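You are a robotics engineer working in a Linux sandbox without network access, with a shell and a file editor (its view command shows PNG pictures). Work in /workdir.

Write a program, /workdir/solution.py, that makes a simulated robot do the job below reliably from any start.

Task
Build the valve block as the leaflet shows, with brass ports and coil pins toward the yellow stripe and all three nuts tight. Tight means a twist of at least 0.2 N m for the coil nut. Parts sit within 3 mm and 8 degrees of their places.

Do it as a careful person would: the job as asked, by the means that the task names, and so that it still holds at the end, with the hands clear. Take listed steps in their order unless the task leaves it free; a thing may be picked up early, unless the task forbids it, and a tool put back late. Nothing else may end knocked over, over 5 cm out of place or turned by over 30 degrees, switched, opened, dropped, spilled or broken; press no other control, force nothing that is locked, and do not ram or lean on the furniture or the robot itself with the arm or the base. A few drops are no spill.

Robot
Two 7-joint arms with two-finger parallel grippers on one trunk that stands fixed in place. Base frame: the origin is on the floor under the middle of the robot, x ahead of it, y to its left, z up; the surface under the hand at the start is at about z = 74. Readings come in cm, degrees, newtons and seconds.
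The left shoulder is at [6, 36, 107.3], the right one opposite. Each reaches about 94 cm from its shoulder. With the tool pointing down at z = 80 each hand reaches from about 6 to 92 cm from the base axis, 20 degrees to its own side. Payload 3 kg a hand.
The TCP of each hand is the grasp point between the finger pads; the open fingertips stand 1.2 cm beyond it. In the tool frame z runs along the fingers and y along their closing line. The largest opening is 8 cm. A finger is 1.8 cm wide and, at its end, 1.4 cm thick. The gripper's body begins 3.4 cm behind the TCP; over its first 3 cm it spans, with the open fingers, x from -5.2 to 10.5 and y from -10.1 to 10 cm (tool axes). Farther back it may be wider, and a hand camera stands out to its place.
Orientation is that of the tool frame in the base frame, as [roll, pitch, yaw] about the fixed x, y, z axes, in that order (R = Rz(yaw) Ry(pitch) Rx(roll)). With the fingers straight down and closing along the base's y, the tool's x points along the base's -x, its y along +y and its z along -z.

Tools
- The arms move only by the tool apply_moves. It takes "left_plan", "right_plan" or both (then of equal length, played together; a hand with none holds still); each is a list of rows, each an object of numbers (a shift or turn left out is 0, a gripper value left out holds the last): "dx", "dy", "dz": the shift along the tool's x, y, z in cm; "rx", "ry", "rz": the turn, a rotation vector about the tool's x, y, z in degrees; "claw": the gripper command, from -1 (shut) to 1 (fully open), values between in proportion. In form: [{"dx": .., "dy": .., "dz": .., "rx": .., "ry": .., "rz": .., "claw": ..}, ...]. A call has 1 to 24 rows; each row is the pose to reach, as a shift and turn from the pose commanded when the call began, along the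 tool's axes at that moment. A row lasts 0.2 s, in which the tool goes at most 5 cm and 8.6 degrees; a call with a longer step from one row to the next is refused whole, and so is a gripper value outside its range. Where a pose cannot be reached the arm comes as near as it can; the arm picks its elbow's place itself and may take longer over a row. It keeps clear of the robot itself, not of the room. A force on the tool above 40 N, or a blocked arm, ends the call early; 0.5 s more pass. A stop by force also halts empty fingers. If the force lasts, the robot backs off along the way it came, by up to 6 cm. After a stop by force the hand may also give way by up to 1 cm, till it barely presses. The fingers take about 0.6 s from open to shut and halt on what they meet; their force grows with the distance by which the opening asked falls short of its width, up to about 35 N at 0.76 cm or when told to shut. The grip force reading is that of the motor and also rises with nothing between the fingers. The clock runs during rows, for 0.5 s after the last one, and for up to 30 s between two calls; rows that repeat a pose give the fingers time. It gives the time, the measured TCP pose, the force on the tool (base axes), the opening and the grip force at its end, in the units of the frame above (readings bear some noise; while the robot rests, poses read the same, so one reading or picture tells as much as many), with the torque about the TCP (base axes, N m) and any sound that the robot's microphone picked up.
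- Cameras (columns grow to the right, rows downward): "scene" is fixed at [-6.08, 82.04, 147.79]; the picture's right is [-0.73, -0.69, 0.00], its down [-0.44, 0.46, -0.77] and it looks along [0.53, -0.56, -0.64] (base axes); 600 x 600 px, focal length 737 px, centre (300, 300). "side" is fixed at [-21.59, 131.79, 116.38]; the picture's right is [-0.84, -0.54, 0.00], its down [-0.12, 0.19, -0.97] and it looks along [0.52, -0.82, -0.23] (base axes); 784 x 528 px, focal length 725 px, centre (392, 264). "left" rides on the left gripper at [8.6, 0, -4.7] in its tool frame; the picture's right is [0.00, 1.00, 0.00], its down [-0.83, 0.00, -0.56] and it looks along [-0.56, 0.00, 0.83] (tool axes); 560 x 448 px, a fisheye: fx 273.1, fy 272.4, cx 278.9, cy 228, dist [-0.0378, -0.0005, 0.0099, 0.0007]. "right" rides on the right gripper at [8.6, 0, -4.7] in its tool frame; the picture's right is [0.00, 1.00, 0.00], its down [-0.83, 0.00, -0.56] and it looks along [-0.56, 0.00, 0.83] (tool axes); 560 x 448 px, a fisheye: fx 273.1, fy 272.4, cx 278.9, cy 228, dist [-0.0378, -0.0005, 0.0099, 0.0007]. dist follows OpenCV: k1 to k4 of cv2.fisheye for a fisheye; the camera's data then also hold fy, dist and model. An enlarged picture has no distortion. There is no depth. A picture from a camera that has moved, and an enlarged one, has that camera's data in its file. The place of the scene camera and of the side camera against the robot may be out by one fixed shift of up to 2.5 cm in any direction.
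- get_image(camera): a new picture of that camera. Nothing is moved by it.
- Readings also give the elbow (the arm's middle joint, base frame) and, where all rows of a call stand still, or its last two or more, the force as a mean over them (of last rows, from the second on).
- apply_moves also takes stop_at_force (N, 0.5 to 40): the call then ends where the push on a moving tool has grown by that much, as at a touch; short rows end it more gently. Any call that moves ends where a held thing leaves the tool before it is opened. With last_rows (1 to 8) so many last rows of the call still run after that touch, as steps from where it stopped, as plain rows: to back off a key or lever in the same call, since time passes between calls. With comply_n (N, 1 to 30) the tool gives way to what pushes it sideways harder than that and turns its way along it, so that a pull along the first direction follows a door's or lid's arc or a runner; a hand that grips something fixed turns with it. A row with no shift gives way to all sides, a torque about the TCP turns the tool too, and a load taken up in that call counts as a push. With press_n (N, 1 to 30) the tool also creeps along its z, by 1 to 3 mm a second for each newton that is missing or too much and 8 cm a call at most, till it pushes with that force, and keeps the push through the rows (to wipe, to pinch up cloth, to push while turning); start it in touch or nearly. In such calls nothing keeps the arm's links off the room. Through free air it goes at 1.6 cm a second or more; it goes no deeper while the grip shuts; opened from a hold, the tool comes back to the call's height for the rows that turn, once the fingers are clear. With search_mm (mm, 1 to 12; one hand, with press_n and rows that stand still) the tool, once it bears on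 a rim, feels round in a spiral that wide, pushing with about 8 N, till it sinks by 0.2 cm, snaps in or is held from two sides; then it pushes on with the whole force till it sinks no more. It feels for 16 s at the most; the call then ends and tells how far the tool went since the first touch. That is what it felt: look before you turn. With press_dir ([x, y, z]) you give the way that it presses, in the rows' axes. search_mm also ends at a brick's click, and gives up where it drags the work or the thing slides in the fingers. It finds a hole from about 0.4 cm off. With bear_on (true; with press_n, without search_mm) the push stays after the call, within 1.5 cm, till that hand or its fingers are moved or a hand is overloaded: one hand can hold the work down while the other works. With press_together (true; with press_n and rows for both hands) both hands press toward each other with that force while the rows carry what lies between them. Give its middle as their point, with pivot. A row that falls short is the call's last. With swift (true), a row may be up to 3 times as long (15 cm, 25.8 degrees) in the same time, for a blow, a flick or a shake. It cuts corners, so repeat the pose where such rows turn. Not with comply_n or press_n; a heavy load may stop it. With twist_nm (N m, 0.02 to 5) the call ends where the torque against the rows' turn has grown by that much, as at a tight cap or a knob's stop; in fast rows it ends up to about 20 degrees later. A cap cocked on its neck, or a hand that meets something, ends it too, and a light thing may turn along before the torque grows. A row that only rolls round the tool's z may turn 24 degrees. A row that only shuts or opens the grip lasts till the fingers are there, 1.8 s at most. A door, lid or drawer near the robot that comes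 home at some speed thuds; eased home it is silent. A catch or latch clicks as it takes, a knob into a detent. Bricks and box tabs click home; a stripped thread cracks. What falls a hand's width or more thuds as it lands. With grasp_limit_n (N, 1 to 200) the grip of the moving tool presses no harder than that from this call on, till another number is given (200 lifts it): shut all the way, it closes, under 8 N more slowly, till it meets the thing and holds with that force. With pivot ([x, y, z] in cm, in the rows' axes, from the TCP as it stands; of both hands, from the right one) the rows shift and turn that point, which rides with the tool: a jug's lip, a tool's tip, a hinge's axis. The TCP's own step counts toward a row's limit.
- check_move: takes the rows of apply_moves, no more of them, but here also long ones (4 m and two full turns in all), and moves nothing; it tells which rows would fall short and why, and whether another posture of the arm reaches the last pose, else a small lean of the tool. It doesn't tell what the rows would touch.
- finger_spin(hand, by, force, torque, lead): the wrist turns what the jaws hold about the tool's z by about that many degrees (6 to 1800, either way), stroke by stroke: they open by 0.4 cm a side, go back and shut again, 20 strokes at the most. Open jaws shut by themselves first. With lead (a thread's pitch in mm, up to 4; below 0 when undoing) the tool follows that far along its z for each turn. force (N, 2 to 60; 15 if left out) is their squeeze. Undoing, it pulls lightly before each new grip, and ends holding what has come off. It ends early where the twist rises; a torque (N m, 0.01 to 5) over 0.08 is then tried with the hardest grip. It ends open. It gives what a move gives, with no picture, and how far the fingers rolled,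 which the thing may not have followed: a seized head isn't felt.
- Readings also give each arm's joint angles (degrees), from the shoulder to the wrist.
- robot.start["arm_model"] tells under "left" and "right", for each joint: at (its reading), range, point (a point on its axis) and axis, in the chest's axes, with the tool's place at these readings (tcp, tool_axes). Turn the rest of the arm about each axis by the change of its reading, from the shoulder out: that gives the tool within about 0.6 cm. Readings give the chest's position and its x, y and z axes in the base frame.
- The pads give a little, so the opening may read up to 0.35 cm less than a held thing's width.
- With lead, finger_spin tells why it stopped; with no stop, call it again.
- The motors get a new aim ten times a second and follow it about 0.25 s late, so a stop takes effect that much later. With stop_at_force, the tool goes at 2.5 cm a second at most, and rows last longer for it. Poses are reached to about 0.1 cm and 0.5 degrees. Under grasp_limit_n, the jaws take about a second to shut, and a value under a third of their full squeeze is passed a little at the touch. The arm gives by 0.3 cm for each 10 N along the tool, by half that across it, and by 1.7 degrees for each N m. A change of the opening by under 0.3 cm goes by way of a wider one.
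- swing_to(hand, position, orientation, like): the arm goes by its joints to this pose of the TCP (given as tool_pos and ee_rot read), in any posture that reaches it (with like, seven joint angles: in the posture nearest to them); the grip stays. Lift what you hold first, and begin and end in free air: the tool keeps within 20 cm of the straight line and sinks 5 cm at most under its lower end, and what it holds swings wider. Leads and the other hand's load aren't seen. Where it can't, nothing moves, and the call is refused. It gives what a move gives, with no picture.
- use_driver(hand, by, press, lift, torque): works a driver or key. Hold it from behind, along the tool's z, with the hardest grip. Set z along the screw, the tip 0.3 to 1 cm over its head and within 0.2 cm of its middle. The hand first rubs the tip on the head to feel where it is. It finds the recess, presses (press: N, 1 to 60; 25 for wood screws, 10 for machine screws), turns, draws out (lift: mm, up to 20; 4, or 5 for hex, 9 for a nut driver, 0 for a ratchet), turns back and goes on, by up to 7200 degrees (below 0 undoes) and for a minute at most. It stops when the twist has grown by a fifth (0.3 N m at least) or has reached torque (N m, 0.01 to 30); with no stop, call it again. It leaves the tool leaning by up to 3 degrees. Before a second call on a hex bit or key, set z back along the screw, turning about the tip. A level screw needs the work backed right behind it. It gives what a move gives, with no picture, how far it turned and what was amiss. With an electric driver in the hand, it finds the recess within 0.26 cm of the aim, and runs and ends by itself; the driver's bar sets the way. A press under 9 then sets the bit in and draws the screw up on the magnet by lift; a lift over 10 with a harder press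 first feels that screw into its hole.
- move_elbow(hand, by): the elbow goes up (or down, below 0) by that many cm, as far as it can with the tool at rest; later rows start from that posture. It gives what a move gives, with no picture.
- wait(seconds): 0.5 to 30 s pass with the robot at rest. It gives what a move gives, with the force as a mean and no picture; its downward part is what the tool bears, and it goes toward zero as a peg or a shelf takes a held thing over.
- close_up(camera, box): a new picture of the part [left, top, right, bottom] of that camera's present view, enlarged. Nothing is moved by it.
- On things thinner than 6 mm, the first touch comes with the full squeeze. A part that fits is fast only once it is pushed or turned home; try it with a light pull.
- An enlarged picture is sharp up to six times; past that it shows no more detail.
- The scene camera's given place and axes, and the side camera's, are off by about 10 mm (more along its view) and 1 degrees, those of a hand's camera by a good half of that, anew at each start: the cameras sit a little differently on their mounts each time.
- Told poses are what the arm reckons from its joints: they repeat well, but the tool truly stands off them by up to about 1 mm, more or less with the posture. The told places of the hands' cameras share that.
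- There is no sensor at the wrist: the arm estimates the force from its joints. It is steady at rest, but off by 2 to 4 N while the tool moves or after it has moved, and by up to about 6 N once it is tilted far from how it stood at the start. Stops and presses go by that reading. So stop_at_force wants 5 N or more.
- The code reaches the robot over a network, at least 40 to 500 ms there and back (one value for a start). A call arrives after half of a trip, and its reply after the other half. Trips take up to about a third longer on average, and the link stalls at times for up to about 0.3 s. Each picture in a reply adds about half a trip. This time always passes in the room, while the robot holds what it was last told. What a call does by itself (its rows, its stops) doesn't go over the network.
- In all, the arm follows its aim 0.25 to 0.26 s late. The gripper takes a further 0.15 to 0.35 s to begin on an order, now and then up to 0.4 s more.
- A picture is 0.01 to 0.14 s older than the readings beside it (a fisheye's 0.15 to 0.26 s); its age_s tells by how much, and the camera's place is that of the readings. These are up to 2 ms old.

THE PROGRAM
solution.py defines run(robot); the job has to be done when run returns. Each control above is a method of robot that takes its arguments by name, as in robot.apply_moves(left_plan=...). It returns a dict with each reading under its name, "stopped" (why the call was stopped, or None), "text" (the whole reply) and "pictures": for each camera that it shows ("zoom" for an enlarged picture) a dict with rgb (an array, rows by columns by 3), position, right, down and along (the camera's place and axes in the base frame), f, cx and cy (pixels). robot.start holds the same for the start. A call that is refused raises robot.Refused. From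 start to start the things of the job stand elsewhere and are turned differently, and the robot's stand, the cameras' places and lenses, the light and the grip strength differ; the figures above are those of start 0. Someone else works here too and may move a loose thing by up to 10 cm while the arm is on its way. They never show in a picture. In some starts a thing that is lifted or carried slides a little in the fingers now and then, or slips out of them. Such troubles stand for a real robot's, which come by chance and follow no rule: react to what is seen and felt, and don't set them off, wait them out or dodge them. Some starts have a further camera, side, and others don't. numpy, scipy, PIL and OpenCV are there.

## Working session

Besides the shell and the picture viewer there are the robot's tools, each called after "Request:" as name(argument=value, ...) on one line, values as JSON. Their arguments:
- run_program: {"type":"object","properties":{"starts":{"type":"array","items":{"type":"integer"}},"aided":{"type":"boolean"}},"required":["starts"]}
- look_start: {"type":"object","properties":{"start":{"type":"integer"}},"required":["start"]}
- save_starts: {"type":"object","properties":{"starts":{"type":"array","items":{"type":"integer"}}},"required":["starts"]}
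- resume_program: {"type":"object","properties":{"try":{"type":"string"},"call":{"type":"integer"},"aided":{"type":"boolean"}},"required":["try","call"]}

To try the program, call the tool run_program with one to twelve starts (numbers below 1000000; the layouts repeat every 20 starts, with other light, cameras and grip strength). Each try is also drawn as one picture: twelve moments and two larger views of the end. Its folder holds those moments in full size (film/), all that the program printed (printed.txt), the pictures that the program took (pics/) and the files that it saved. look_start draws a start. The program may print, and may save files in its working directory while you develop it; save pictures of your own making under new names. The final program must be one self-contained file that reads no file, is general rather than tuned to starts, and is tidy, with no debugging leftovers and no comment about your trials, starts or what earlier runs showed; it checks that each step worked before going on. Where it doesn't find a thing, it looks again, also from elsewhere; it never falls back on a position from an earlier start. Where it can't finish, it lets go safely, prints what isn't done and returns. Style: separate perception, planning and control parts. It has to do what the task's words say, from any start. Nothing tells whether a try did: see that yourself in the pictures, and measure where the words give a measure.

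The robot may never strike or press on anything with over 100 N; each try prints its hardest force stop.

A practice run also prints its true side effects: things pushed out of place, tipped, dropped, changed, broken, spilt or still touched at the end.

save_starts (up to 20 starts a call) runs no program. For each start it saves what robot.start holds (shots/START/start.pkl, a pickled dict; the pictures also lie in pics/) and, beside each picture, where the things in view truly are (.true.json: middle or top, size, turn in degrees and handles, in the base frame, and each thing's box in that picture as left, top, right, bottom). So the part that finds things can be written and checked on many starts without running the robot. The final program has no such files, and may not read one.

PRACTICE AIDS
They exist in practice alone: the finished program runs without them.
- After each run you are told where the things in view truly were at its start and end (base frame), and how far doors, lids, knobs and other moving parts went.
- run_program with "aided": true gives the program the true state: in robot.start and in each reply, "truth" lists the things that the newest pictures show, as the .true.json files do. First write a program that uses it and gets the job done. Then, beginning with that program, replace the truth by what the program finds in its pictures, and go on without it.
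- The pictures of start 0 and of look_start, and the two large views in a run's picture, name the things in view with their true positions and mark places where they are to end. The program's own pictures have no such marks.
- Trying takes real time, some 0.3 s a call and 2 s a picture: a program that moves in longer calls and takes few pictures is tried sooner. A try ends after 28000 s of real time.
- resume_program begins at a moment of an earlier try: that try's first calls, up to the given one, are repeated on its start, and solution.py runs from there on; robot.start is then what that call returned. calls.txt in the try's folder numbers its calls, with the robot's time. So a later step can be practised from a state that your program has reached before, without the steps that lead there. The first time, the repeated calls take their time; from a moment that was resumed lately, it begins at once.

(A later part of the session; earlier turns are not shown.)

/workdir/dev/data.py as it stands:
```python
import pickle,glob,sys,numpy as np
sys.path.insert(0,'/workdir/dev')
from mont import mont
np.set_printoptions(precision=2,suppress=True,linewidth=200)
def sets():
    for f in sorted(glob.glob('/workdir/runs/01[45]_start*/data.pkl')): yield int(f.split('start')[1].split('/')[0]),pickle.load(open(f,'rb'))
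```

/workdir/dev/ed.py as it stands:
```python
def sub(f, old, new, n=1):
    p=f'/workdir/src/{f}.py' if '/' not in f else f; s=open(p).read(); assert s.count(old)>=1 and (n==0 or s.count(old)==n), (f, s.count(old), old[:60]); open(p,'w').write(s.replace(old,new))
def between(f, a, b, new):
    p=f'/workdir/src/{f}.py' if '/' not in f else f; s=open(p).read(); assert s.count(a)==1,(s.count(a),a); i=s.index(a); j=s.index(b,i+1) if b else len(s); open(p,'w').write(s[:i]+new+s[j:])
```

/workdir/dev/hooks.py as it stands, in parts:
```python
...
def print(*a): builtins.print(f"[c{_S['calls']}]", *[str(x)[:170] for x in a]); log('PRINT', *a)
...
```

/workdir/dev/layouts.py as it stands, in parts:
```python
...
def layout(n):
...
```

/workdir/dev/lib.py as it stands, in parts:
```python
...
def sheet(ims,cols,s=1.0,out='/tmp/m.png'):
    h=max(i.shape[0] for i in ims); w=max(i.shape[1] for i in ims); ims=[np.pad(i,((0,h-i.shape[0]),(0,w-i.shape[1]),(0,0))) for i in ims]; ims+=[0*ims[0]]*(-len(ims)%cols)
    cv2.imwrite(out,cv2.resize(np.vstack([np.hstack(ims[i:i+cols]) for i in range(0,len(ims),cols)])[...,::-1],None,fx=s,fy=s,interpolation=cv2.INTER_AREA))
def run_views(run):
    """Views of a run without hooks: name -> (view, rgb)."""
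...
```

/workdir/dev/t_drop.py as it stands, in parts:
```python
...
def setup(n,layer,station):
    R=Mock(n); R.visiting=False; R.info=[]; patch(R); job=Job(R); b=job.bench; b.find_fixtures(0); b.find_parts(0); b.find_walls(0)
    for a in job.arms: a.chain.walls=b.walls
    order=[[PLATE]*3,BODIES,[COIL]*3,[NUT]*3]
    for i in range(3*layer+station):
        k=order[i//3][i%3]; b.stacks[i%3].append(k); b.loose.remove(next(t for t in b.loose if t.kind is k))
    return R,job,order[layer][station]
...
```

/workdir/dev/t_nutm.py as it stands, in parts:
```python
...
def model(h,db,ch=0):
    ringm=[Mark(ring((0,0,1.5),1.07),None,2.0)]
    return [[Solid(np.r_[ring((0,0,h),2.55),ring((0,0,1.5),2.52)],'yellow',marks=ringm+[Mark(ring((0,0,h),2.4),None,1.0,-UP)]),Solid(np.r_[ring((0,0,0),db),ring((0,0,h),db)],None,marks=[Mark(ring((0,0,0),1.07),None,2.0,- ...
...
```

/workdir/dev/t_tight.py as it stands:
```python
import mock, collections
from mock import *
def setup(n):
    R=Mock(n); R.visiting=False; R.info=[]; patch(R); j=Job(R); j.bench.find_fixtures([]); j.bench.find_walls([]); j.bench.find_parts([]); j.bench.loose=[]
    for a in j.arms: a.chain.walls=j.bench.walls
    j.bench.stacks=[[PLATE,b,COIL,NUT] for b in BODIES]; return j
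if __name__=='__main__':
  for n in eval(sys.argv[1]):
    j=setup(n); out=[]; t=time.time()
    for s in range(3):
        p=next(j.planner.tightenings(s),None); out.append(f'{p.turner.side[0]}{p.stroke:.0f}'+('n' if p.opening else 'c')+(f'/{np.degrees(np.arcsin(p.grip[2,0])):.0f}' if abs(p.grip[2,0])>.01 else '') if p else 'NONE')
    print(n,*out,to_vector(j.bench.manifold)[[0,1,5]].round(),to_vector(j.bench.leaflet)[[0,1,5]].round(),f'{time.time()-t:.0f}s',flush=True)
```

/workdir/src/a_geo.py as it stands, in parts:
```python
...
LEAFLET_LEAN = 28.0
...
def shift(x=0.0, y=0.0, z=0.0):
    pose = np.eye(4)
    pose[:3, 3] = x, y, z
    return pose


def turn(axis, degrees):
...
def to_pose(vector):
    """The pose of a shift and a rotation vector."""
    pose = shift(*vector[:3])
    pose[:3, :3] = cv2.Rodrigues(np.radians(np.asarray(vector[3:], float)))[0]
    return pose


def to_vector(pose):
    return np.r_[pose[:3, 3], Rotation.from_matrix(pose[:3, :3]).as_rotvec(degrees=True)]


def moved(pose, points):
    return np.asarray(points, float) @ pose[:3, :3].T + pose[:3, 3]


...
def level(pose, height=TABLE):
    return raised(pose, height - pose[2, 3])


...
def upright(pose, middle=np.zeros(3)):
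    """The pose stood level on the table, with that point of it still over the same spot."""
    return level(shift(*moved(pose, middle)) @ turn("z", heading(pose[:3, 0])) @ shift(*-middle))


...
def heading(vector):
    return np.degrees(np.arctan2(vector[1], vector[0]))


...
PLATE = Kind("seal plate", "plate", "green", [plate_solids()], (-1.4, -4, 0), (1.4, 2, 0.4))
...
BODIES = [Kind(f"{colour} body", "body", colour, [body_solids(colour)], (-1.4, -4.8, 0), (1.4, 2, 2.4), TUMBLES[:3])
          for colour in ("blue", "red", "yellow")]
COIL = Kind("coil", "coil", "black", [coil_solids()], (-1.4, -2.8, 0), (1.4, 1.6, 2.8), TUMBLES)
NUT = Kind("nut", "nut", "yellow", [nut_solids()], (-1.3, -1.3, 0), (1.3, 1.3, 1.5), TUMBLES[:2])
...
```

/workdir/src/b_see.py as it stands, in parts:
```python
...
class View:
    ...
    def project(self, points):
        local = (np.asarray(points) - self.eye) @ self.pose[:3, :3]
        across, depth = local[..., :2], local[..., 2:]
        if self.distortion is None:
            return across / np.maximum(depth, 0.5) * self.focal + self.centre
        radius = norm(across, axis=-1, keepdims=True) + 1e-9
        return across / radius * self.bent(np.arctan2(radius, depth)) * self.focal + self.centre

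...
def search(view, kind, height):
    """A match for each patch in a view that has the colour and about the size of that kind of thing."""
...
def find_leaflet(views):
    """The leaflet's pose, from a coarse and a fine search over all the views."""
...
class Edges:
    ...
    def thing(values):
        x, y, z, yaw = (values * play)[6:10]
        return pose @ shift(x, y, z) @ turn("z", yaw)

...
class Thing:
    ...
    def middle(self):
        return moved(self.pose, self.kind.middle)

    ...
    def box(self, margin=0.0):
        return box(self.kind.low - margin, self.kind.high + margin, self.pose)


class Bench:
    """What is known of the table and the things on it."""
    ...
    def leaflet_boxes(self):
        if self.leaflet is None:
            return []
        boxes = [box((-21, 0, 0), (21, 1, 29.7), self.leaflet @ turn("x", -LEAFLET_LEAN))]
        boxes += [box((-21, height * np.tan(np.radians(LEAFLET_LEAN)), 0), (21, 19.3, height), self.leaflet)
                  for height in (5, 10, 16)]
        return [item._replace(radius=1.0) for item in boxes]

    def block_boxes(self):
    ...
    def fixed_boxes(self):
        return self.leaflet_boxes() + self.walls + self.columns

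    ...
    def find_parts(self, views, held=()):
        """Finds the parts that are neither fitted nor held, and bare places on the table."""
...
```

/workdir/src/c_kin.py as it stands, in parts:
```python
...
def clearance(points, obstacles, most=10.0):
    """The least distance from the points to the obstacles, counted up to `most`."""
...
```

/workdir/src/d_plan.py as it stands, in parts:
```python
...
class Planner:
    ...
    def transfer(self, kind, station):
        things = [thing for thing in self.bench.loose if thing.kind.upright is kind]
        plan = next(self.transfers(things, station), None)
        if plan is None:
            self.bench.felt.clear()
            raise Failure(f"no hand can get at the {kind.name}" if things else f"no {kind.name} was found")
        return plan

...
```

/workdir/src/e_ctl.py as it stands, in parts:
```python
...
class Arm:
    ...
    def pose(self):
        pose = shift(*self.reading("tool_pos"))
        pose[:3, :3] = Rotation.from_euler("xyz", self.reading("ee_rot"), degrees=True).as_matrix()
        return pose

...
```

```bash
cd /workdir; sed -n '135,240p' src/d_plan.py; grep -n "def leaflet_boxes\|def fixed_boxes\|def obstacles\|LEAFLET" src/*.py; ls runs/049_start3016/pics | grep png | sed 's/.png//; s/_zoom/z/; s/_left/L/; s/_right/R/' | sort -n | tail -56 | tr '\n' ' '; cat dev/t_drop.py
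```

```text
    def places(self, arm, load, origin, obstacles, tipping=False):
        """Poses in which a hand can set its load down, flat or tipping it, the handiest first."""
        spots = self.bench.bare_spots
        costs = norm(spots - origin[:3, 3], axis=1) + 1.5 * norm(spots - (48, 10 * arm.chain.outward, TABLE), axis=1)
        clear = (spot for spot in spots[costs.argsort()] if clearance(spot[None], obstacles) > 7)
        hand = hand_pose((0, 0, 0), 180, TIPPING_PITCH) if tipping else upright(origin) @ inv(load.pose)
        hand = shift(*-moved(hand, load.middle)) @ hand
        for spot in itertools.islice(clear, 0, 60, 3):
            for yaw in sorted(range(-150, 181, 30), key=abs):
                pose = setting_pose(shift(*spot) @ turn("z", yaw) @ hand, load)
                if self.accessible(arm, pose, 8.0, obstacles, 1.0):
                    yield pose

    def transfers(self, things, station):
        """Parts with grasps that bring them to the station or a step nearer to it, the best first."""
        options = [Transfer(thing, self.useful_grasp(thing, station, self.bench.obstacles(but=thing)), None)
                   for thing in things]
        for thing, grasp, _ in sorted((plan for plan in options if plan.grasp), key=lambda plan: plan.grasp.cost):
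            if thing.kind is thing.kind.upright:
                yield Transfer(thing, grasp, None)
            obstacles = self.bench.obstacles(but=thing)
            for pose in self.places(grasp.arm, as_load(thing, grasp), thing.pose, obstacles, tipping=True):
                yield Transfer(thing, grasp, pose)
        for margin, thing in itertools.product((0.4, 0.1), things):
            obstacles, grasps = self.bench.obstacles(but=thing), self.grasps(thing, square=False)
            possible = (grasp for grasp in grasps if self.can_take(thing, grasp, obstacles, margin))
            for grasp in itertools.islice(possible, 4):
                load = as_load(thing, grasp)
                for pose in self.places(grasp.arm, load, thing.pose, obstacles):
                    lying = [Thing(thing.kind, upright(pose @ load.pose) @ turn("z", yaw)) for yaw in (-8, 8)]
                    if all(self.useful_grasp(option, station, obstacles) for option in lying):
                        yield Transfer(thing, grasp, pose)

    def transfer(self, kind, station):
        things = [thing for thing in self.bench.loose if thing.kind.upright is kind]
        plan = next(self.transfers(things, station), None)
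        if plan is None:
            self.bench.felt.clear()
            raise Failure(f"no hand can get at the {kind.name}" if things else f"no {kind.name} was found")
        return plan

    def viewpoint(self, arm, point, roll, pitch, distance):
        """A pose from which a hand's camera looks at a point, with about that pitch, or None."""
        obstacles = self.bench.obstacles()
        for change in (0, -12, 12, -24):
            pose = arm.chain.compose(np.r_[point, 0, 0, roll]) @ turn("y", pitch + change)
            camera = pose @ arm.camera.mount
            pose = shift(*(point - distance * camera[:3, 2] - camera[:3, 3])) @ pose
            pose = raised(pose, max(0.0, TRAVEL_HEIGHT - 1.5 - lowest_point(pose, OPEN)))
            if hand_clearance(pose, OPEN, obstacles) > 1.8 and self.reaches(arm, pose):
                return pose
        return None

    def nut_grip(self, station):
        return moved(self.bench.seat(station, NUT), (0, *GRIP_POINT["nut"]))

    @staticmethod
    def stroke(arm, pose, joints, obstacles, margin, longest):
        """Where the free part of a stroke round a pose begins, and its length."""
        reach = {}
        for way in (-1, 1):
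            reach[way], posture = 0, joints
            while reach[way] < longest / 2 and joints is not None:
                goal = rolled(pose, way * (reach[way] + 5))
                posture = arm.chain.solve(goal, posture)
                if (arm.chain.slack(posture) < 2 or hand_clearance(goal, AJAR, obstacles, margin) < margin
                        or clearance(arm.chain.forearm(posture), obstacles) < Chain.LINK_RADIUS + margin):
                    break
                reach[way] += 5
        return -reach[-1], reach[-1] + reach[1]

    def turning_poses(self, arm, station, lean):
        """Poses of that lean all round a nut, with None for those that the arm does not get to."""
        point = self.nut_grip(station)
        point[2] += lowest_tip(hand_pose(point, 0)) - lowest_tip(hand_pose(point, 0, lean))
        poses = [arm.chain.compose(np.r_[point, 0, 0, roll]) @ turn("y", lean) for roll in range(150, -151, -10)]
        return [pose if self.accessible(arm, pose, AJAR, self.bench.fixed_boxes(), APART) else None for pose in poses]

    def tightenings(self, station):
        """Ways to tighten a nut while the other hand keeps the manifold from turning along, the best first."""
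        bench, short = self.bench, []
        others = bench.fixed_boxes() + bench.block_boxes()[1:] + bench.rest + [thing.box(0.3) for thing in bench.loose]
        holds = [(path, opening) for path, opening in (*nut_holds(station), *corner_stops(station))
                 if all(hand_clearance(bench.manifold @ step, opening, others, 0.3) >= 0.3 for step in path[::-1])]
        for lean in (0, -15, 25):
            poses = {arm: self.turning_poses(arm, station, lean) for arm in self.arms}
            for (path, opening), (turner, holder) in itertools.product(holds, itertools.permutations(self.arms)):
                plan = self.tightening(turner, poses[turner], holder, path, opening)
                if plan and plan.stroke >= 55:
                    yield plan
                elif plan:
                    short.append(plan)
        yield from sorted(short, key=lambda plan: -plan.stroke)

    def tightening(self, turner, poses, holder, path, opening):
        """The plan for these roles and this path of the holding hand, or None where the arms have no room for it."""
        manifold, fixed = self.bench.manifold, self.bench.fixed_boxes()
        above, hold = manifold @ path[0], manifold @ path[-1]
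        joints = holder.chain.solve(hold, holder.chain.posture(above)) if self.reaches(holder, above) else None
        if holder.chain.slack(joints) < 3 or clearance(holder.chain.forearm(joints), fixed) < Chain.LINK_RADIUS + 1:
            return None
        room = arm_boxes(holder.chain, joints, hold, opening) + fixed
        pose = roomiest(poses, room)
        if pose is None or not self.accessible(turner, pose, AJAR, room, APART - 0.5):
            return None
        first, stroke = self.stroke(turner, pose, turner.chain.posture(pose), room, APART, LONGEST_STROKE)
src/a_geo.py:32:LEAFLET_LEAN = 28.0
src/a_geo.py:33:LEAFLET_BODIES = ((-6.6, 0, 7.4), (-2.9, 0, 6.7), (0.8, 0, 5.8))
src/b_see.py:264:        return moved(turn("x", -LEAFLET_LEAN), np.insert(points, 1, 0, axis=1))
src/b_see.py:297:    cells = moved(pose @ turn("x", -LEAFLET_LEAN), [ring(cell, 1.2, 1) for cell in LEAFLET_BODIES])
src/b_see.py:499:    def leaflet_boxes(self):
src/b_see.py:502:        boxes = [box((-21, 0, 0), (21, 1, 29.7), self.leaflet @ turn("x", -LEAFLET_LEAN))]
src/b_see.py:503:        boxes += [box((-21, height * np.tan(np.radians(LEAFLET_LEAN)), 0), (21, 19.3, height), self.leaflet)
src/b_see.py:518:    def fixed_boxes(self):
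src/b_see.py:521:    def obstacles(self, but=None):
425z 430z 434z 435z 469z 480z 484z 491L 493L 497L 500R 502R 505R 511z 516L 518L 522L 525R 527R 529R 535z 540L 544L 546L 549R 551R 553R 558z 563L 566L 571L 574R 576R 578R 584z 589L 591L 595L 598R 600R 602R 608z 613L 617L 619L 622R 624R 626R 631z 636L 638L 644L 647R 649R 651R 657z import sys; A=sys.argv[1:]; sys.argv=['x','[]']
from mock import *
def setup(n,layer,station):
    R=Mock(n); R.visiting=False; R.info=[]; patch(R); job=Job(R); b=job.bench; b.find_fixtures(0); b.find_parts(0); b.find_walls(0)
    for a in job.arms: a.chain.walls=b.walls
    order=[[PLATE]*3,BODIES,[COIL]*3,[NUT]*3]
    for i in range(3*layer+station):
        k=order[i//3][i%3]; b.stacks[i%3].append(k); b.loose.remove(next(t for t in b.loose if t.kind is k))
    return R,job,order[layer][station]
def case(i):
    r=np.random.default_rng(i); layer=[0,1,2,3,3,3][i//2%6]; st=2 if layer!=1 else r.integers(3); R,job,kind=setup(int(r.integers(20)),layer,st); b=job.bench
    t=next(t for t in b.loose if t.kind is kind); face=kind.faces[r.integers(len(kind.faces))]
    solid=[o._replace(radius=0) for o in b.leaflet_boxes()]+b.block_boxes()+(b.rest if layer else b.rest[:3])+[x.box() for x in b.loose if x is not t]
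    while True:
        a=r.uniform(0,6.28); d=r.uniform(0,30 if kind is NUT else 5); yaw=r.uniform(0,360); p=None; hit=False
        for s in np.arange(0,d,.3):
            q=level(shift(*t.middle+s*np.array([np.cos(a),np.sin(a),0]))@turn('z',yaw)@shift(*-face.middle))
            if clearance(surface_points([Thing(face,q).box(-.2*(kind is NUT))],.4),solid)<=0:
                if p is not None: hit=True; break
            else: p=q
        if p is not None and hit: p=shift(*-r.uniform(0,3 if kind is NUT else .5)*np.array([np.cos(a),np.sin(a),0]))@p
        if p is not None and (p-R.L['corner'])[:2,3].min()>1 and p[0,3]<R.L['corner'][0,3]+70: break
    if kind is PLATE and clearance(surface_points([Thing(face,p).box()],.4),b.rest)<=0: p=raised(p,.4)
    t.kind,t.pose=face,p; return job,t,st
if __name__=='__main__':
  for i in eval(A[0]):
    job,t,st=case(i); b=job.bench; t0=time.time(); P=surface_points([t.box()],.4); k=t.kind.upright
    try: pl=job.planner.transfer(k,st); res='ok'
    except Failure as e: res='FAIL'
    if res!='ok' or time.time()-t0>25: print(i,res,k.layer,k.faces.index(t.kind),t.middle[:2].round(),'man %.1f leaf %.1f rest %.1f parts %.1f'%(clearance(P,b.block_boxes()),clearance(P,b.leaflet_boxes())+1,clearance(P,b.rest),clearance(P,[x.box() for x in b.loose if x is not t])),moved(inv(b.manifold),t.middle)[:2].round(1),round(heading((inv(b.manifold)@t.pose)[:3,0])),f'{time.time()-t0:.0f}s',flush=True)
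```

View /workdir/runs/049_start3016/film.png

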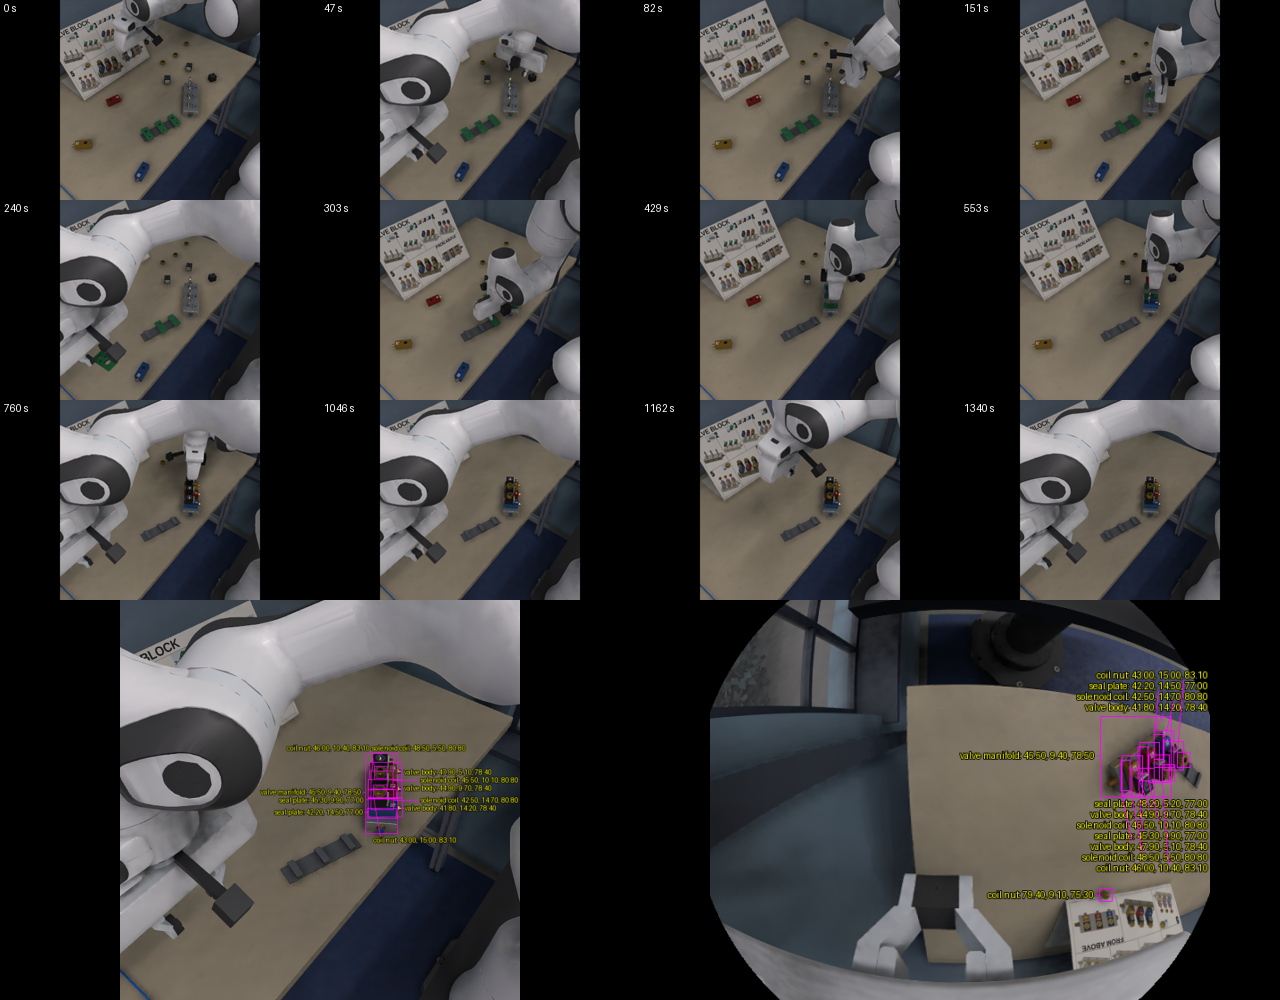

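```bash
cd /workdir; sed -n '480,625p' src/b_see.py; cd dev; cat t_why.py; sed -n 1,33p mock.py | cut -c1-260; grep -n "def patch" -A28 mock.py | cut -c1-260
```

```text
class Bench:
    """What is known of the table and the things on it."""

    def __init__(self, columns=()):
        self.columns = list(columns)
        self.leaflet = self.manifold = None
        self.stacks = [[] for _ in STATIONS]
        self.loose, self.walls, self.rest = [], [], []
        self.felt, self.not_found = [], []
        self.bare_spots = np.zeros((0, 3))

    def post(self, station, height=0.0):
        return self.manifold @ station_pose(station, height)

    def seat(self, station, kind):
        return self.post(station, SEAT[kind.layer])

    def leaflet_boxes(self):
        if self.leaflet is None:
            return []
        boxes = [box((-21, 0, 0), (21, 1, 29.7), self.leaflet @ turn("x", -LEAFLET_LEAN))]
        boxes += [box((-21, height * np.tan(np.radians(LEAFLET_LEAN)), 0), (21, 19.3, height), self.leaflet)
                  for height in (5, 10, 16)]
        return [item._replace(radius=1.0) for item in boxes]

    def block_boxes(self):
        if self.manifold is None:
            return []
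        boxes = [box((-8.5, -3.2, 0), (8.5, 3.2, BLOCK_TOP), self.manifold),
                 box((-9.4, -0.9, 0), (10.6, 0.9, 2.3), self.manifold)]
        for station, stack in enumerate(self.stacks):
            boxes.append(box((-0.4, -0.4, 0), (0.4, 0.4, POST_TOP - 0.15), self.post(station))._replace(radius=0.15))
            boxes += [box(solid.points.min(0), solid.points.max(0), self.seat(station, kind))
                      for kind in stack for solid in kind.model[0]]
        return boxes

    def fixed_boxes(self):
        return self.leaflet_boxes() + self.walls + self.columns

    def obstacles(self, but=None):
        loose = [thing.box() for thing in self.loose if thing is not but]
        return self.fixed_boxes() + self.block_boxes() + self.rest + self.felt + loose

    def find_fixtures(self, views):
        """Finds the leaflet and the manifold in views of the whole table."""
        self.leaflet, model, matches = find_leaflet(views), block_model(self.stacks), []
        for view in (view.without(self.leaflet_boxes()) for view in views):
            if any(self.stacks):
                matches.append(locate(view, model, locate(view, model, self.manifold, 12, 48, detail=4).pose, 2, 8))
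            else:
                matches += search(view, MANIFOLD, TABLE)
        best = max(matches, key=lambda match: match.quality, default=None)
        if not best or best.quality < 0.4:
            raise Failure("the manifold was not found")
        self.manifold = best.pose

    def find_parts(self, views, held=()):
        """Finds the parts that are neither fitted nor held, and bare places on the table."""
        grid, bare = table_map(views)
        remembered = [Thing(thing.kind, thing.pose, min(thing.quality, 0.45)) for thing in self.loose
                      if not bare[norm((grid - thing.middle)[..., :2], axis=2) < 1.2].any()]
        printed = [item._replace(pose=raised(item.pose, 3.5)) for item in self.leaflet_boxes()]
        self.loose, known = [], printed + [item._replace(radius=0.3) for item in self.block_boxes()]
        elsewhere = sum(self.stacks, list(held))
        for kind in (PLATE, *BODIES, COIL, NUT):
            wanted = (1 if kind in BODIES else len(STATIONS)) - elsewhere.count(kind)
            if wanted:
                views = [view.without(known + (self.rest if kind is COIL else [])) for view in views]
                found = self.candidates(views, kind, remembered)[:wanted]
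                self.loose += found
                known = [thing.box(0.2) for thing in found]
                if kind is PLATE and not self.rest:
                    self.rest = rest_under(found)
        for thing in self.loose:
            bare |= norm(grid - thing.middle, axis=2) < norm(thing.box().half) + 1
        depth = cv2.distanceTransform(np.pad(bare, 1).astype(np.uint8), cv2.DIST_L2, 5)[1:-1, 1:-1]
        self.bare_spots = grid[::3, ::3][depth[::3, ::3] > 7]

    def candidates(self, views, kind, remembered):
        """What may be parts of a kind, the likeliest first. Those that a close look did not bear out count less."""
        things = [Thing(kind, match.pose, match.quality) for view in views
                  for match in search(view, kind, resting_heights(kind)[0])]
        things += [thing for thing in remembered if thing.kind.upright is kind]
        for thing in things:
            thing.quality -= 0.1 * sum(other.kind.upright is kind and norm(other.middle - thing.middle) < 2.4
                                       for other in self.not_found)
        found = []
        for thing in sorted(things, key=lambda thing: -thing.quality):
            if thing.quality > 0.33 and all(norm(thing.middle - other.middle) > 2.4 for other in found):
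                found.append(thing)
        return found

    def find_walls(self, views):
        """Places the wall and its pillar, which stand by the table's near right corner."""
        grid, bare = table_map(views)
        right = grid[np.argmax(bare.sum(1) > 20), 0, 1]
        front = grid[0, np.argmax(bare[grid[:, 0, 1] < right + 40].sum(0) > 15), 0]
        corner = shift(front, right, TABLE)
        self.walls = [box((3, -40, 0), (80, -11.5, 90), corner), box((6, -40, 0), (16, -7.7, 90), corner)]

    def sight_manifold(self, view):
        """Measures the manifold's pose from close by."""
        model = block_model(self.stacks)
        match = locate(view, model, level(self.manifold), 2.0, 6)
        fit = fit_edges(view, model, match.pose)
        if fit.agreement + match.quality < 0.8:
            raise Failure("the manifold is not where it was")
        self.manifold = fit.pose

    def sight_part(self, view, thing):
        """Measures from close by how a loose part lies."""
        kind, view = thing.kind.upright, view.without(self.block_boxes(), before=thing.middle + UP)
        best = sight_lying(view, kind.faces, thing.middle)
        if best.merit and best.agreement < 0.78 and kind.layer in ("plate", "body"):
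            best = sight_leaning(view, best)
        if best.agreement < 0.55:
            self.not_found.append(thing)
            raise Failure(f"the {kind.name} is not where it was")
        thing.kind, thing.pose = best.kind, best.pose

    def sight_on_post(self, view, kind, station):
        """The pose of a part on a station's post, told from its seat, or None if there is none."""
        seat = self.seat(station, kind)
        heights = np.arange(0, POST_TOP - SEAT[kind.layer] + 0.1, 0.2)
        match = match_model(view, kind.model, [seat @ shift(z=height) @ turn("z", yaw) for height in heights
                                               for yaw in (0, -7, 7, -15, 15, -25, 25)], 0.0)
        if match.quality < 0.3:
            return None
        top = match.pose[2, 3] + kind.high[2] - TABLE
        if top < POST_TOP:
            view = view.without([box((-0.6, -0.6, top), (0.6, 0.6, POST_TOP), self.post(station))])
        start = shift(*(seat - match.pose)[:2, 3]) @ match.pose
        fit = fit_edges(view, kind.model, start, (0.03, 0.03, 1, 0, 0, 20))
        return inv(seat) @ fit.pose if fit.agreement > 0.4 else None


def rest_under(plates):
    """The boxes of the seal plates' rest, if the plates lie in a row as they do on it."""
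    for first, middle, last in itertools.permutations([plate.middle for plate in plates], 3):
        if norm((first + last) / 2 - middle) < 1.2 and norm(last - first) < 14:
            pose = shift(*middle[:2], TABLE) @ turn("z", heading(last - first))
            pedestals = [box((x - 0.8, -1.8, 0), (x + 0.8, 1.8, REST_HEIGHT), pose) for x in (-6.2, 0, 6.2)]
            return pedestals + [box((-8.5, -2, 0), (8.5, 2, REST_FLOOR - 0.2), pose)]
    return []
from t_tight import *
for n,station in eval(sys.argv[1]):
    j=setup(n); self=j.planner; bench=j.bench; C=collections.Counter(); ex={}
    others = bench.fixed_boxes() + bench.block_boxes()[1:] + bench.rest
    for path,opening in itertools.chain(nut_holds(station), corner_stops(station)):
        if not all(hand_clearance(bench.manifold @ step, opening, others, 0.3) >= 0.3 for step in path[::-1]): C['hand',opening]+=1; continue
        for turner,holder in itertools.permutations(j.arms):
            def why():
                fixed, above, hold = self.bench.fixed_boxes(), self.bench.manifold @ path[0], self.bench.manifold @ path[-1]
                if holder.chain.posture(above) is None: return 'holder posture'
                if not self.reaches(holder, above): return 'holder reach'
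                joints = holder.chain.solve(hold, holder.chain.posture(above))
                if holder.chain.slack(joints) < 3: return 'holder slack'
                if clearance(holder.chain.forearm(joints), fixed) < Chain.LINK_RADIUS + 1: return 'holder forearm'
                room = arm_boxes(holder.chain, joints, hold, opening) + fixed
                pose = self.turner_pose(turner, station, room)
                if pose is None: return 'no turner pose'+('(hand)' if self.turner_pose(turner,station,hand_boxes(opening,hold)+fixed) is None else '(arm)')
                joints = turner.chain.posture(pose)
                if joints is None: return 'turner posture'
                if not self.accessible(turner, pose, AJAR, room, APART - 0.5): return 'turner access'+('(reach)' if not self.accessible(turner,pose,AJAR,[]) else '')
                first, stroke = self.stroke(turner, pose, joints, room, APART, LONGEST_STROKE)
                return f'stroke {stroke//20*20}'+(' forearm' if clearance(turner.chain.forearm(joints),room)<7.8 else '')
            C[turner.side,opening,why()]+=1
    print(n,station); [print('  ',k,v) for k,v in sorted(C.items(),key=str)]
import os; os.environ['OPENBLAS_NUM_THREADS']='1'
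from layouts import *
for f in ('a_geo','b_see','c_kin','d_plan','e_ctl','f_job'): exec(compile(open(f'/workdir/src/{f}.py').read(),f'/workdir/src/{f}.py','exec'))
K={k.name:k for k in (PLATE,*BODIES,COIL,NUT)}
def randomised(n):
    L=layout(n%20); L['corner'][0,3]=min(L['corner'][0,3],min(p[0,3] for _,p in L['loose'])-3)
    if n<20: return L
    r=np.random.default_rng(n); J=lambda p,d,a: shift(*(p[:2,3]+r.uniform(-d,d,2)),p[2,3])@turn('z',heading(p[:3,0])+r.uniform(-a,a))
    plates=[Thing(PLATE,p).box() for k,p in L['loose'] if k=='seal plate']
    while True:
        lf,m=J(L['leaflet'],3,5),J(L['manifold'],4,180); M=Thing(MANIFOLD,m).box()
        if dist(M,lbox(lf))>4 and m[0,3]<63 and all(dist(b,M)>4 and dist(b,lbox(lf))>4 for b in plates): break
    L['leaflet'],L['manifold']=lf,m; out=[]; placed=plates+[lbox(lf),rbox(L['rest'])]
    for k,p in L['loose']:
        i=0
        while k!='seal plate':
            i+=1; q=J(p,5+i/20,180); b=Thing(K[k],q).box()
            if dist(b,M)>1.5 and all(dist(b,o)>2.5 for o in placed) and (q-L['corner'])[:2,3].min()>3.5 and min(norm(q[:2,3]-(6,s)) for s in(36,-36))<84: p=q; placed.append(b); break
        out.append((k,p))
    L['loose']=out; return L
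class Dummy:
    def without(s,b,**k): return s
    def corrected(s,e): return s
class Mock:
    class Refused(Exception): pass
    def __init__(s,n,shot=None):
        s.start=pickle.load(open(f'/workdir/shots/{n%20 if shot is None else shot}/start.pkl','rb')); s.L=randomised(n); s.r=dict(s.start); s.notes=[]; s.t=0; s.tw=0
        s.chain={h:Chain(s.start,h) for h in('left','right')}; s.q={h:np.array(s.start[h+'_joint angles']) for h in s.chain}; s.w={h:8. for h in s.chain}
        s.p={h:shift(*s.start[h+'_tool_pos'])@to_pose(np.r_[0,0,0,Rotation.from_euler('xyz',s.start[h+'_ee_rot'],degrees=True).as_rotvec(degrees=True)]) for h in s.chain}
        c=s.L['corner']; s.walls=[box((4,-40,0),(80,-12.3,90),c),box((9,-40,0),(13,-8,90),c)]; s.loose=[Thing(K[k],p) for k,p in s.L['loose']]
    def note(s,x):
        x=f'{x}@{sum(map(len,s.job.bench.stacks))}'
        if x not in s.notes: s.notes.append(x)
63:def patch(R):
64-    L=R.L; G=globals()
65-    HandCamera.wide=lambda s:Dummy(); HandCamera.zoom=lambda s,*a:Dummy()
66-    def fx(b,v): b.leaflet,b.manifold=L['leaflet'],L['manifold']
67-    def fp(b,v,held=()):
68-        if not any(b.stacks) and not b.loose: b.loose=R.loose
69-        x,y=L['corner'][:2,3]; b.bare_spots=np.array([(i,j,74.) for i in np.arange(x+7,80,3) for j in np.arange(y+7,55,3) if clearance(np.array([[i,j,74.]]),[rbox(L['rest'])])>7])
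70-        b.rest=b.rest or rest_under([t for t in b.loose if t.kind is PLATE])
71-    G['table_map']=lambda v:(lambda g:(g,(g[...,0]>=L['corner'][0,3])&(g[...,1]>=L['corner'][1,3])))(np.dstack(np.broadcast_arrays(*np.meshgrid(np.arange(15.0, 90), np.arange(-60.0, 65)), TABLE)))
72-    Bench.find_fixtures=fx; Bench.find_parts=fp; Bench.sight_manifold=lambda *a:None; Bench.sight_part=lambda *a:None
73-    Bench.sight_on_post=lambda b,v,k,s:(shift(z=.2) if k is NUT else np.eye(4)) if not R.visiting else None
74-    G.update(find_leaflet=lambda v:L['leaflet'],read_leaflet=lambda *a:BODIES,sight_bare_manifold=lambda v,p:Fit(1,p),calibrate=lambda s,m,p:(np.eye(4),Fit(1,p)),sight_in_hand=lambda v,k,h,p:p)
75-_vs=Job.visit_station
76-def vs(j,*a):
77-    j.robot.visiting=True
78-    try: return _vs(j,*a)
79-    finally: j.robot.visiting=False
80-Job.visit_station=vs
81-_tt=Job.hold_and_turn
82-def tt(j,p,s): j.robot.info.append(f'{p.turner.side[0]}{p.stroke:.0f}'+('n' if p.opening else 'c')+'/'*int(abs(p.grip[2,0])>.01)); return _tt(j,p,s)
83-Job.hold_and_turn=tt
84-_sd=Job.set_down
85-def sd(j,a,*p): j.robot.info.append('R'+a.load.kind.layer[0]); return _sd(j,a,*p)
86-Job.set_down=sd
87-_ji=Job.__init__
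88-def ji(j,r): r.job=j; _ji(j,r)
89-Job.__init__=ji
90-import builtins
91-if os.environ.get('TIGHT'):
```

```bash
cd /workdir/dev; cat > t_y.py <<'EOF'
from lib import *
V=run_views('049_start3016'); N=sorted(V,key=lambda n:int(n.split('_')[0])); 
b=Bench(); ims=[]
for g in (N[-6:],N[-12:-6],N[-18:-12]):
    vs=[V[n][0] for n in g]; b.stacks=[[PLATE,BODIES[0],COIL,NUT],[PLATE,BODIES[1],COIL,NUT],[PLATE,BODIES[2],COIL]]
    b.leaflet=find_leaflet(vs); b.manifold=shift(45.2,9.9,74)@turn('z',-57); b.find_parts(vs)
    print(to_vector(b.leaflet),[(t.kind.name,t.kind.upright.faces.index(t.kind),t.middle,round(heading(t.pose[:3,0])),round(t.quality,2),moved(inv(b.leaflet),t.middle)) for t in b.loose])
    for n in g:
        u=V[n][0].project(np.array([[79.4,9.1,75.3]]))[0].astype(int); im=np.pad(V[n][1],((40,40),(40,40),(0,0)))[u[1]+10:u[1]+70,u[0]+10:u[0]+70]
        if im.shape[:2]==(60,60): ims.append(cv2.resize(im[::-1,::-1],None,fx=3,fy=3,interpolation=cv2.INTER_CUBIC))
sheet(ims,6,1)
EOF
python3 t_y.py
```

```text
[ 81.57  18.5   74.    -0.    -0.   -93.  ] [('nut', 0, array([79.61,  9.63, 74.92]), 0, np.float64(0.56), array([ 8.97, -1.5 ,  0.92]))]
[ 81.9  18.5  74.   -0.   -0.  -93. ] [('nut', 0, array([79.92,  9.43, 74.92]), 0, np.float64(0.54), array([ 9.17, -1.51,  0.92]))]
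[ 81.57  18.5   74.    -0.    -0.   -93.  ] [('nut', 0, array([79.47,  9.54, 74.92]), 0, np.float64(0.6), array([ 9.06, -1.64,  0.92]))]
```

View /tmp/m.png

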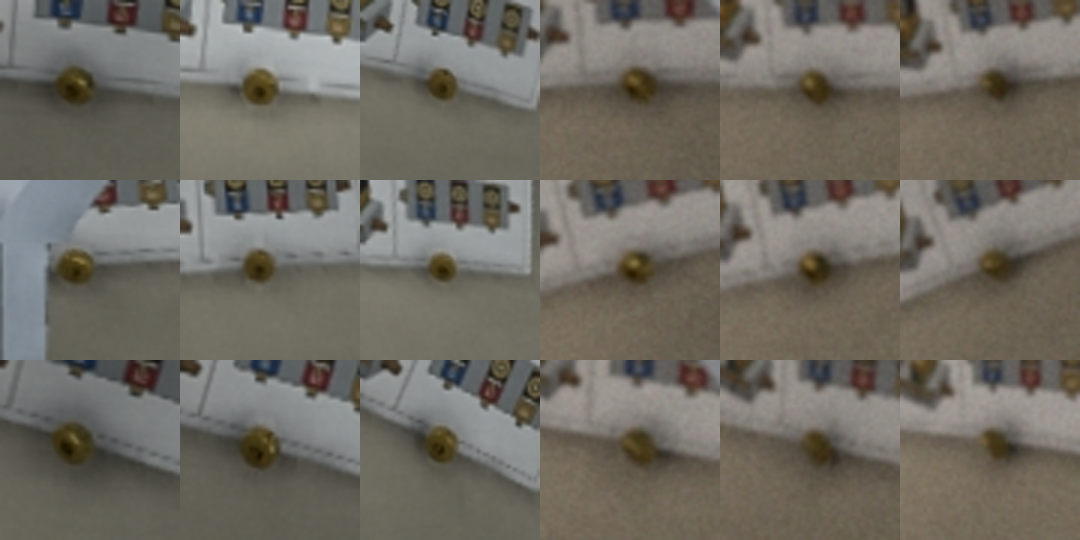

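```bash
cd /workdir/dev; cat layouts.py | cut -c1-240; python3 - <<'EOF'
from layouts import *
import re,glob
for f in sorted(glob.glob('/workdir/runs/03[47]*/log.txt')):
    n=int(re.search(r'start(\d+)',f)[1]); L=layout(n%20)['leaflet']; out=[]
    for l in open(f):
        if 'find_leaflet ->' in l:
            v=np.array(l.split('-> [')[1].split(']')[0].split(),float); e=to_vector(inv(L)@to_pose(v)); out.append(f'{e[1]:.2f}/{e[5]:.1f}')
    print(n,*out)
EOF
sed -n '255,292p' ../src/b_see.py; grep -n "^class HandCamera" -A48 ../src/b_see.py
```

```text
from lib import *
import json
FRONTS=[34.5,24.5,35,36,26,34,34,29,34.5,27,27.5,38,30,44.5,34,25,35.5,35,33.5,33]
RIGHTS=[-38.5,-37,-37,-36.5,-36.5,-37,-41,-41,-36,-47,-46,-42.5,-46,-36.5,-36,-37.5,-36,-37,-47.5,-37]
def layout(n):
    T={}
    for f in glob.glob(f'/workdir/shots/{n}/pics/*.true.json'):
        j=json.load(open(f)); j=j if isinstance(j,list) else j.get('things',j)
        for t in j:
            if 'centre' in t and 'yaw' in t: T[t['name'],*t['centre']]=t
    L=dict(loose=[],leaflet=None,rest=None); nb=0; front=FRONTS[n]
    for t in T.values():
        if t['name']=='leaflet' and t['centre'][1]<50: L['leaflet']=true_pose(t)@shift(0,-9.65)
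        if t['name']=='valve manifold': L['manifold']=true_pose(t)
        if t['name']=='seal rest': L['rest']=true_pose(t); L['restsize']=t.get('size')
        if t['name']=='blue plug': front=t['centre'][0]-10
        k={'seal plate':PLATE,'valve body':BODIES[nb%3],'solenoid coil':COIL,'coil nut':NUT}.get(t['name'])
        if k: L['loose'].append((k.name,true_pose(t))); nb+=k in BODIES
    P=[p for k,p in L['loose'] if k=='seal plate']; c=np.mean([p[:3,3] for p in P],0); mid=min(P,key=lambda p:norm(p[:3,3]-c)); L['rest0']=L['rest']; L['mid']=mid
    if L['rest'] is None: L['rest']=level(mid)@shift(0,-1)
    L['corner']=shift(front,RIGHTS[n],74); return L
def flat(b): return Box(level(b.pose),b.half*(1,1,0))
def dist(a,b): return min(clearance(surface_points([flat(a)._replace(half=flat(a).half+(0,0,.01))],.4),[flat(b)],30),clearance(flat(b).pose[None,:3,3],[flat(a)],30))
def lbox(p): return box((-21,0,0),(21,19.3,1),p)
def rbox(p): return box((-8.5,-2,0),(8.5,2,1.4),p)
if __name__=='__main__':
  for n in range(20):
    L=layout(n); P=[Thing(K[k],p) for k,p in L['loose']]; Q=[t for t in P if t.kind is not PLATE]; M=Thing(MANIFOLD,L['manifold']).box(); lb=lbox(L['leaflet'])
    print(n,len(P),L['corner'][:2,3],'M-L %.1f P-L %.1f P-M %.1f P-P %.1f P-plate %.1f'%(dist(M,lb),min(dist(t.box(),lb) for t in P),min(dist(t.box(),M) for t in P),min(dist(a.box(),b.box()) for a,b in itertools.combinations(Q,2)),min(dist(
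      'edge',min(t.middle[1] for t in P).round()-L['corner'][1,3],min(t.middle[0] for t in P).round()-L['corner'][0,3].round(),'behind',sum(moved(inv(L['leaflet']),t.middle)[1]>0 for t in P),L.get('restsize') if n==0 else '', to_vector(inv(
112 -0.08/1.0 -0.41/1.0
116 -0.52/-1.0 -0.16/-0.0 -0.16/-0.0 -0.49/-0.0
134 -1.05/-4.0 -0.08/1.0 -0.08/0.0
135 -0.41/1.0 -0.36/-1.0
137 -0.56/0.0 -0.23/-1.0
140 -0.29/0.0 -0.58/0.0 -0.25/0.0 -0.58/0.0 -0.58/0.0
171 0.35/-1.0 0.21/-1.0
178 0.47/0.0 -0.14/1.0
179 -0.07/0.0 -0.42/1.0
185 0.01/0.0 -0.38/2.0
189 -0.23/0.0 -0.01/1.0 0.04/-1.0 0.04/-1.0 -0.01/0.0 0.04/-1.0 0.04/-1.0 0.26/1.0 0.04/-1.0
193 -0.39/0.0 0.25/0.0 -0.07/0.0
1012 -0.72/0.0 -0.16/1.0 -0.33/-1.0
2012 -0.64/0.0 -0.00/0.0
    bare = np.max([sample(np.float32(view.likeness("table") * (view.hidden == 0)), view.project(grid))
                   for view in views], 0) > 0.5
    return grid, largest_patch(bare)


def leaflet_spots():
    """Points that show paper, print and bare table, in the frame of the leaflet's lower edge."""
    def on_sheet(*lines):
        points = np.concatenate([np.linspace(start, end, count) for start, end, count in lines])
        return moved(turn("x", -LEAFLET_LEAN), np.insert(points, 1, 0, axis=1))

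    return {"grey": on_sheet(((-20, 1.6), (20, 1.6), 16), ((-20.5, 3), (-20.5, 12), 4), ((20.5, 3), (20.5, 12), 4),
                             ((4, 6), (4, 12), 3), ((7, 11), (18, 11), 4), ((7, 3.3), (18, 3.3), 4)),
            "ink": on_sheet(((-8, 6), (1, 3.5), 6), ((-6.5, 9.5), (1, 8), 3), ((7, 5.8), (17, 5.8), 5),
                            ((7, 8.3), (17, 8.3), 5)),
            "table": np.r_[np.linspace((-22, -1.5, 0), (22, -1.5, 0), 16), corners((-23, -0.5, 0), (23, 1, 0))]}


def find_leaflet(views):
    """The leaflet's pose, from a coarse and a fine search over all the views."""
    centre, span, step = np.array([78.0, 10.0, -90.0]), np.array([26.0, 40.0, 28.0]), np.array([1.3, 2.0, 4.0])
    for _ in range(2):
        axes = [np.arange(c - s, c + s + d / 2, d) for c, s, d in zip(centre, span, step)]
        grid = np.stack(np.meshgrid(*axes), -1).reshape(-1, 3)
        turns = Rotation.from_euler("z", grid[:, 2:], degrees=True).as_matrix()
        votes = np.zeros((len(grid), 2))
        for colour, spots in leaflet_spots().items():
            points = np.einsum("nij,kj->nki", turns, spots) + (grid * (1, 1, 0) + TABLE * UP)[:, None]
            for view in views:
                image = np.dstack([2 * view.likeness(colour) - 1, np.ones_like(view.hidden)])
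                image[view.hidden > 0] = 0
                votes += sample(image.astype(np.float32), view.project(points)).sum(1)
        best = votes[:, 0].argmax()
        centre, span, step = grid[best], step, step / 4
    score, shown = votes[best]
    if score < 0.5 * max(shown, 80):
        raise Failure("the leaflet was not found")
    return shift(*centre[:2], TABLE) @ turn("z", centre[2])
427:class HandCamera:
428-    """The camera on a gripper. Its views leave out the hand."""
429-
430-    def __init__(self, robot, arm):
431-        self.robot, self.arm = robot, arm
432-        picture = robot.start["pictures"][arm.side]
433-        self.told_mount = inv(arm.pose) @ camera_pose(picture)
434-        self.error = np.eye(4)
435-        self.lens = View(picture, camera_pose(picture), table_hue=0.0)
436-        self.table_hue = None
437-
438-    @property
439-    def mount(self):
440-        return self.told_mount @ self.error
441-
442-    def view(self, picture):
443-        view = View(picture, self.arm.pose @ self.told_mount, self.table_hue).corrected(self.error)
444-        return view.without(hand_boxes(self.arm.width + 0.35, self.arm.pose)[:7])
445-
446-    def wide(self):
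447-        """The whole view. The first one, taken over the table, tells this camera's colour cast."""
448-        picture = self.robot.get_image(camera=self.arm.side)["pictures"][self.arm.side]
449-        if self.table_hue is None:
450-            self.table_hue = table_tone(View(picture, camera_pose(picture), table_hue=0.0))
451-        return self.view(picture)
452-
453-    def zoom(self, point, radius):
454-        local = moved(inv(self.arm.pose @ self.mount), point)
455-        size = np.array(self.lens.hidden.shape[::-1])
456-        half = min(self.lens.focal[0] * np.arctan(radius / norm(local)), size.min() / 2)
457-        centre = np.clip(self.lens.project(moved(self.lens.pose, local)), half, size - half)
458-        frame = np.r_[centre - half, centre + half].astype(int).tolist()
459-        return self.view(self.robot.close_up(camera=self.arm.side, box=frame)["pictures"]["zoom"])
460-
461-
462-class Thing:
463-    def __init__(self, kind, pose, quality=1.0):
464-        self.kind, self.pose, self.quality = kind, pose, quality
465-
466-    @property
467-    def middle(self):
468-        return moved(self.pose, self.kind.middle)
469-
470-    @property
471-    def leans(self):
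472-        return self.pose[2, 2] < 0.999
473-
474-    def lies_like(self, other):
475-        return self.kind is other.kind and near(self.pose, other.pose, 1.6, 20 if other.leans else 8) and (
```

Request:
save_starts(starts=[3016])

```text
shots/3016: start.pkl, pics/000_scene.true.json, pics/000_right.true.json, pics/000_left.true.json, pics/000_side.true.json
```

```bash
cd /workdir/dev; cat > t_drop2.py <<'EOF'
from t_drop import *
def case2(i):
    r=np.random.default_rng(i); R,job,kind=setup(int(r.integers(20)),3,2); b=job.bench
    t=next(t for t in b.loose if t.kind is kind); face=kind.faces[r.integers(len(kind.faces))]; yaw=r.uniform(0,360)
    if A[1]=='L': solid=[o._replace(radius=0) for o in b.leaflet_boxes()]; goal=moved(b.leaflet,(r.uniform(-10,21),0,0)); u=b.leaflet[:3,1]
    else:
        solid=b.block_boxes(); goal=moved(b.manifold,(r.uniform(-8,8),0,0)); u=(goal-t.middle)*(1,1,0); u/=norm(u)
    for s in np.arange(-22,1,.1):
        q=level(shift(*goal+s*u)@turn('z',yaw)@shift(*-face.middle))
        if clearance(np.concatenate([moved(q,x.points) for x in face.model[0]]),solid)<=0: break
    back=r.uniform(0.1,1.2); t.kind,t.pose=face,shift(*-back*u)@q; return job,t,back
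for i in eval(A[0]):
    job,t,back=case2(i); b=job.bench; t0=time.time(); k=t.kind.upright
    try: pl=job.planner.transfer(k,2); res='ok'
    except Failure as e: res='FAIL'
    F=b.leaflet if A[1]=='L' else b.manifold
    print(i,res,k.faces.index(t.kind),t.middle[:2].round(),f'back {back:.1f}',moved(inv(F),t.middle)[:2].round(1),round(heading((inv(F)@t.pose)[:3,0])),f'{time.time()-t0:.0f}s',flush=True)
EOF
(timeout 250 python3 t_drop2.py 'range(24)' L > /tmp/a.txt 2>&1 & timeout 250 python3 t_drop2.py 'range(24)' M > /tmp/b.txt 2>&1; wait); for f in a b; do echo $f ok $(grep -c " ok " /tmp/$f.txt) fail $(grep -c FAIL /tmp/$f.txt); done; grep -v " ok " /tmp/b.txt
cat > e1.py <<'EOF'
from ed import *
between('b_see','    def leaflet_boxes(self):','    def block_boxes','''    def leaflet_boxes(self, hem=0.0):
        """The leaflet, with a margin all round but for a hem of that width along its lower edge."""
        if self.leaflet is None:
            return []
        sheet = self.leaflet @ turn("x", -LEAFLET_LEAN)
        boxes = [box((-21, 0, hem), (21, 1, 29.7), sheet)]
        boxes += [box((-21, height * np.tan(np.radians(LEAFLET_LEAN)), 0), (21, 19.3, height), self.leaflet)
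                  for height in (5, 10, 16)]
        return [item._replace(radius=1.0) for item in boxes] + ([box((-21, 0, 0), (21, 1, hem), sheet)] if hem else [])

''')
between('b_see','    def fixed_boxes(self):','    def find_fixtures','''    def fixed_boxes(self, hem=0.0):
        return self.leaflet_boxes(hem) + self.walls + self.columns

    def obstacles(self, but=None):
        """All that the hand keeps off, but a part to be taken; for that one it may go up to the leaflet's edge."""
        loose = [thing.box() for thing in self.loose if thing is not but]
        return self.fixed_boxes(3.0 if but else 0.0) + self.block_boxes() + self.rest + self.felt + loose

''')
EOF
python3 e1.py; timeout 250 python3 t_drop2.py 'range(24)' L > /tmp/a.txt 2>&1; echo ok $(grep -c " ok " /tmp/a.txt); grep -v " ok " /tmp/a.txt
```

```text
a ok 3 fail 21
b ok 19 fail 5
6 FAIL 1 [60.  3.] back 0.5 [-1.5  5. ] -37 1s
9 FAIL 2 [57.  4.] back 1.0 [1.4 5.3] -58 0s
10 FAIL 2 [54.  5.] back 0.3 [-6.8  4.2] -72 0s
11 FAIL 0 [57. 19.] back 0.1 [-3.5 -4.5] 168 0s
21 FAIL 2 [48.  7.] back 0.2 [ 2.7 -4.7] -52 0s
ok 20
7 FAIL 1 [64.  2.] back 0.3 [14.  -1.5] 58 0s
14 FAIL 2 [72. 12.] back 1.0 [11.8 -1.8] -139 0s
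21 FAIL 2 [73. -2.] back 0.2 [12.  -0.9] -61 0s
23 FAIL 2 [64. 24.] back 0.2 [-6. -1.] -43 0s
```

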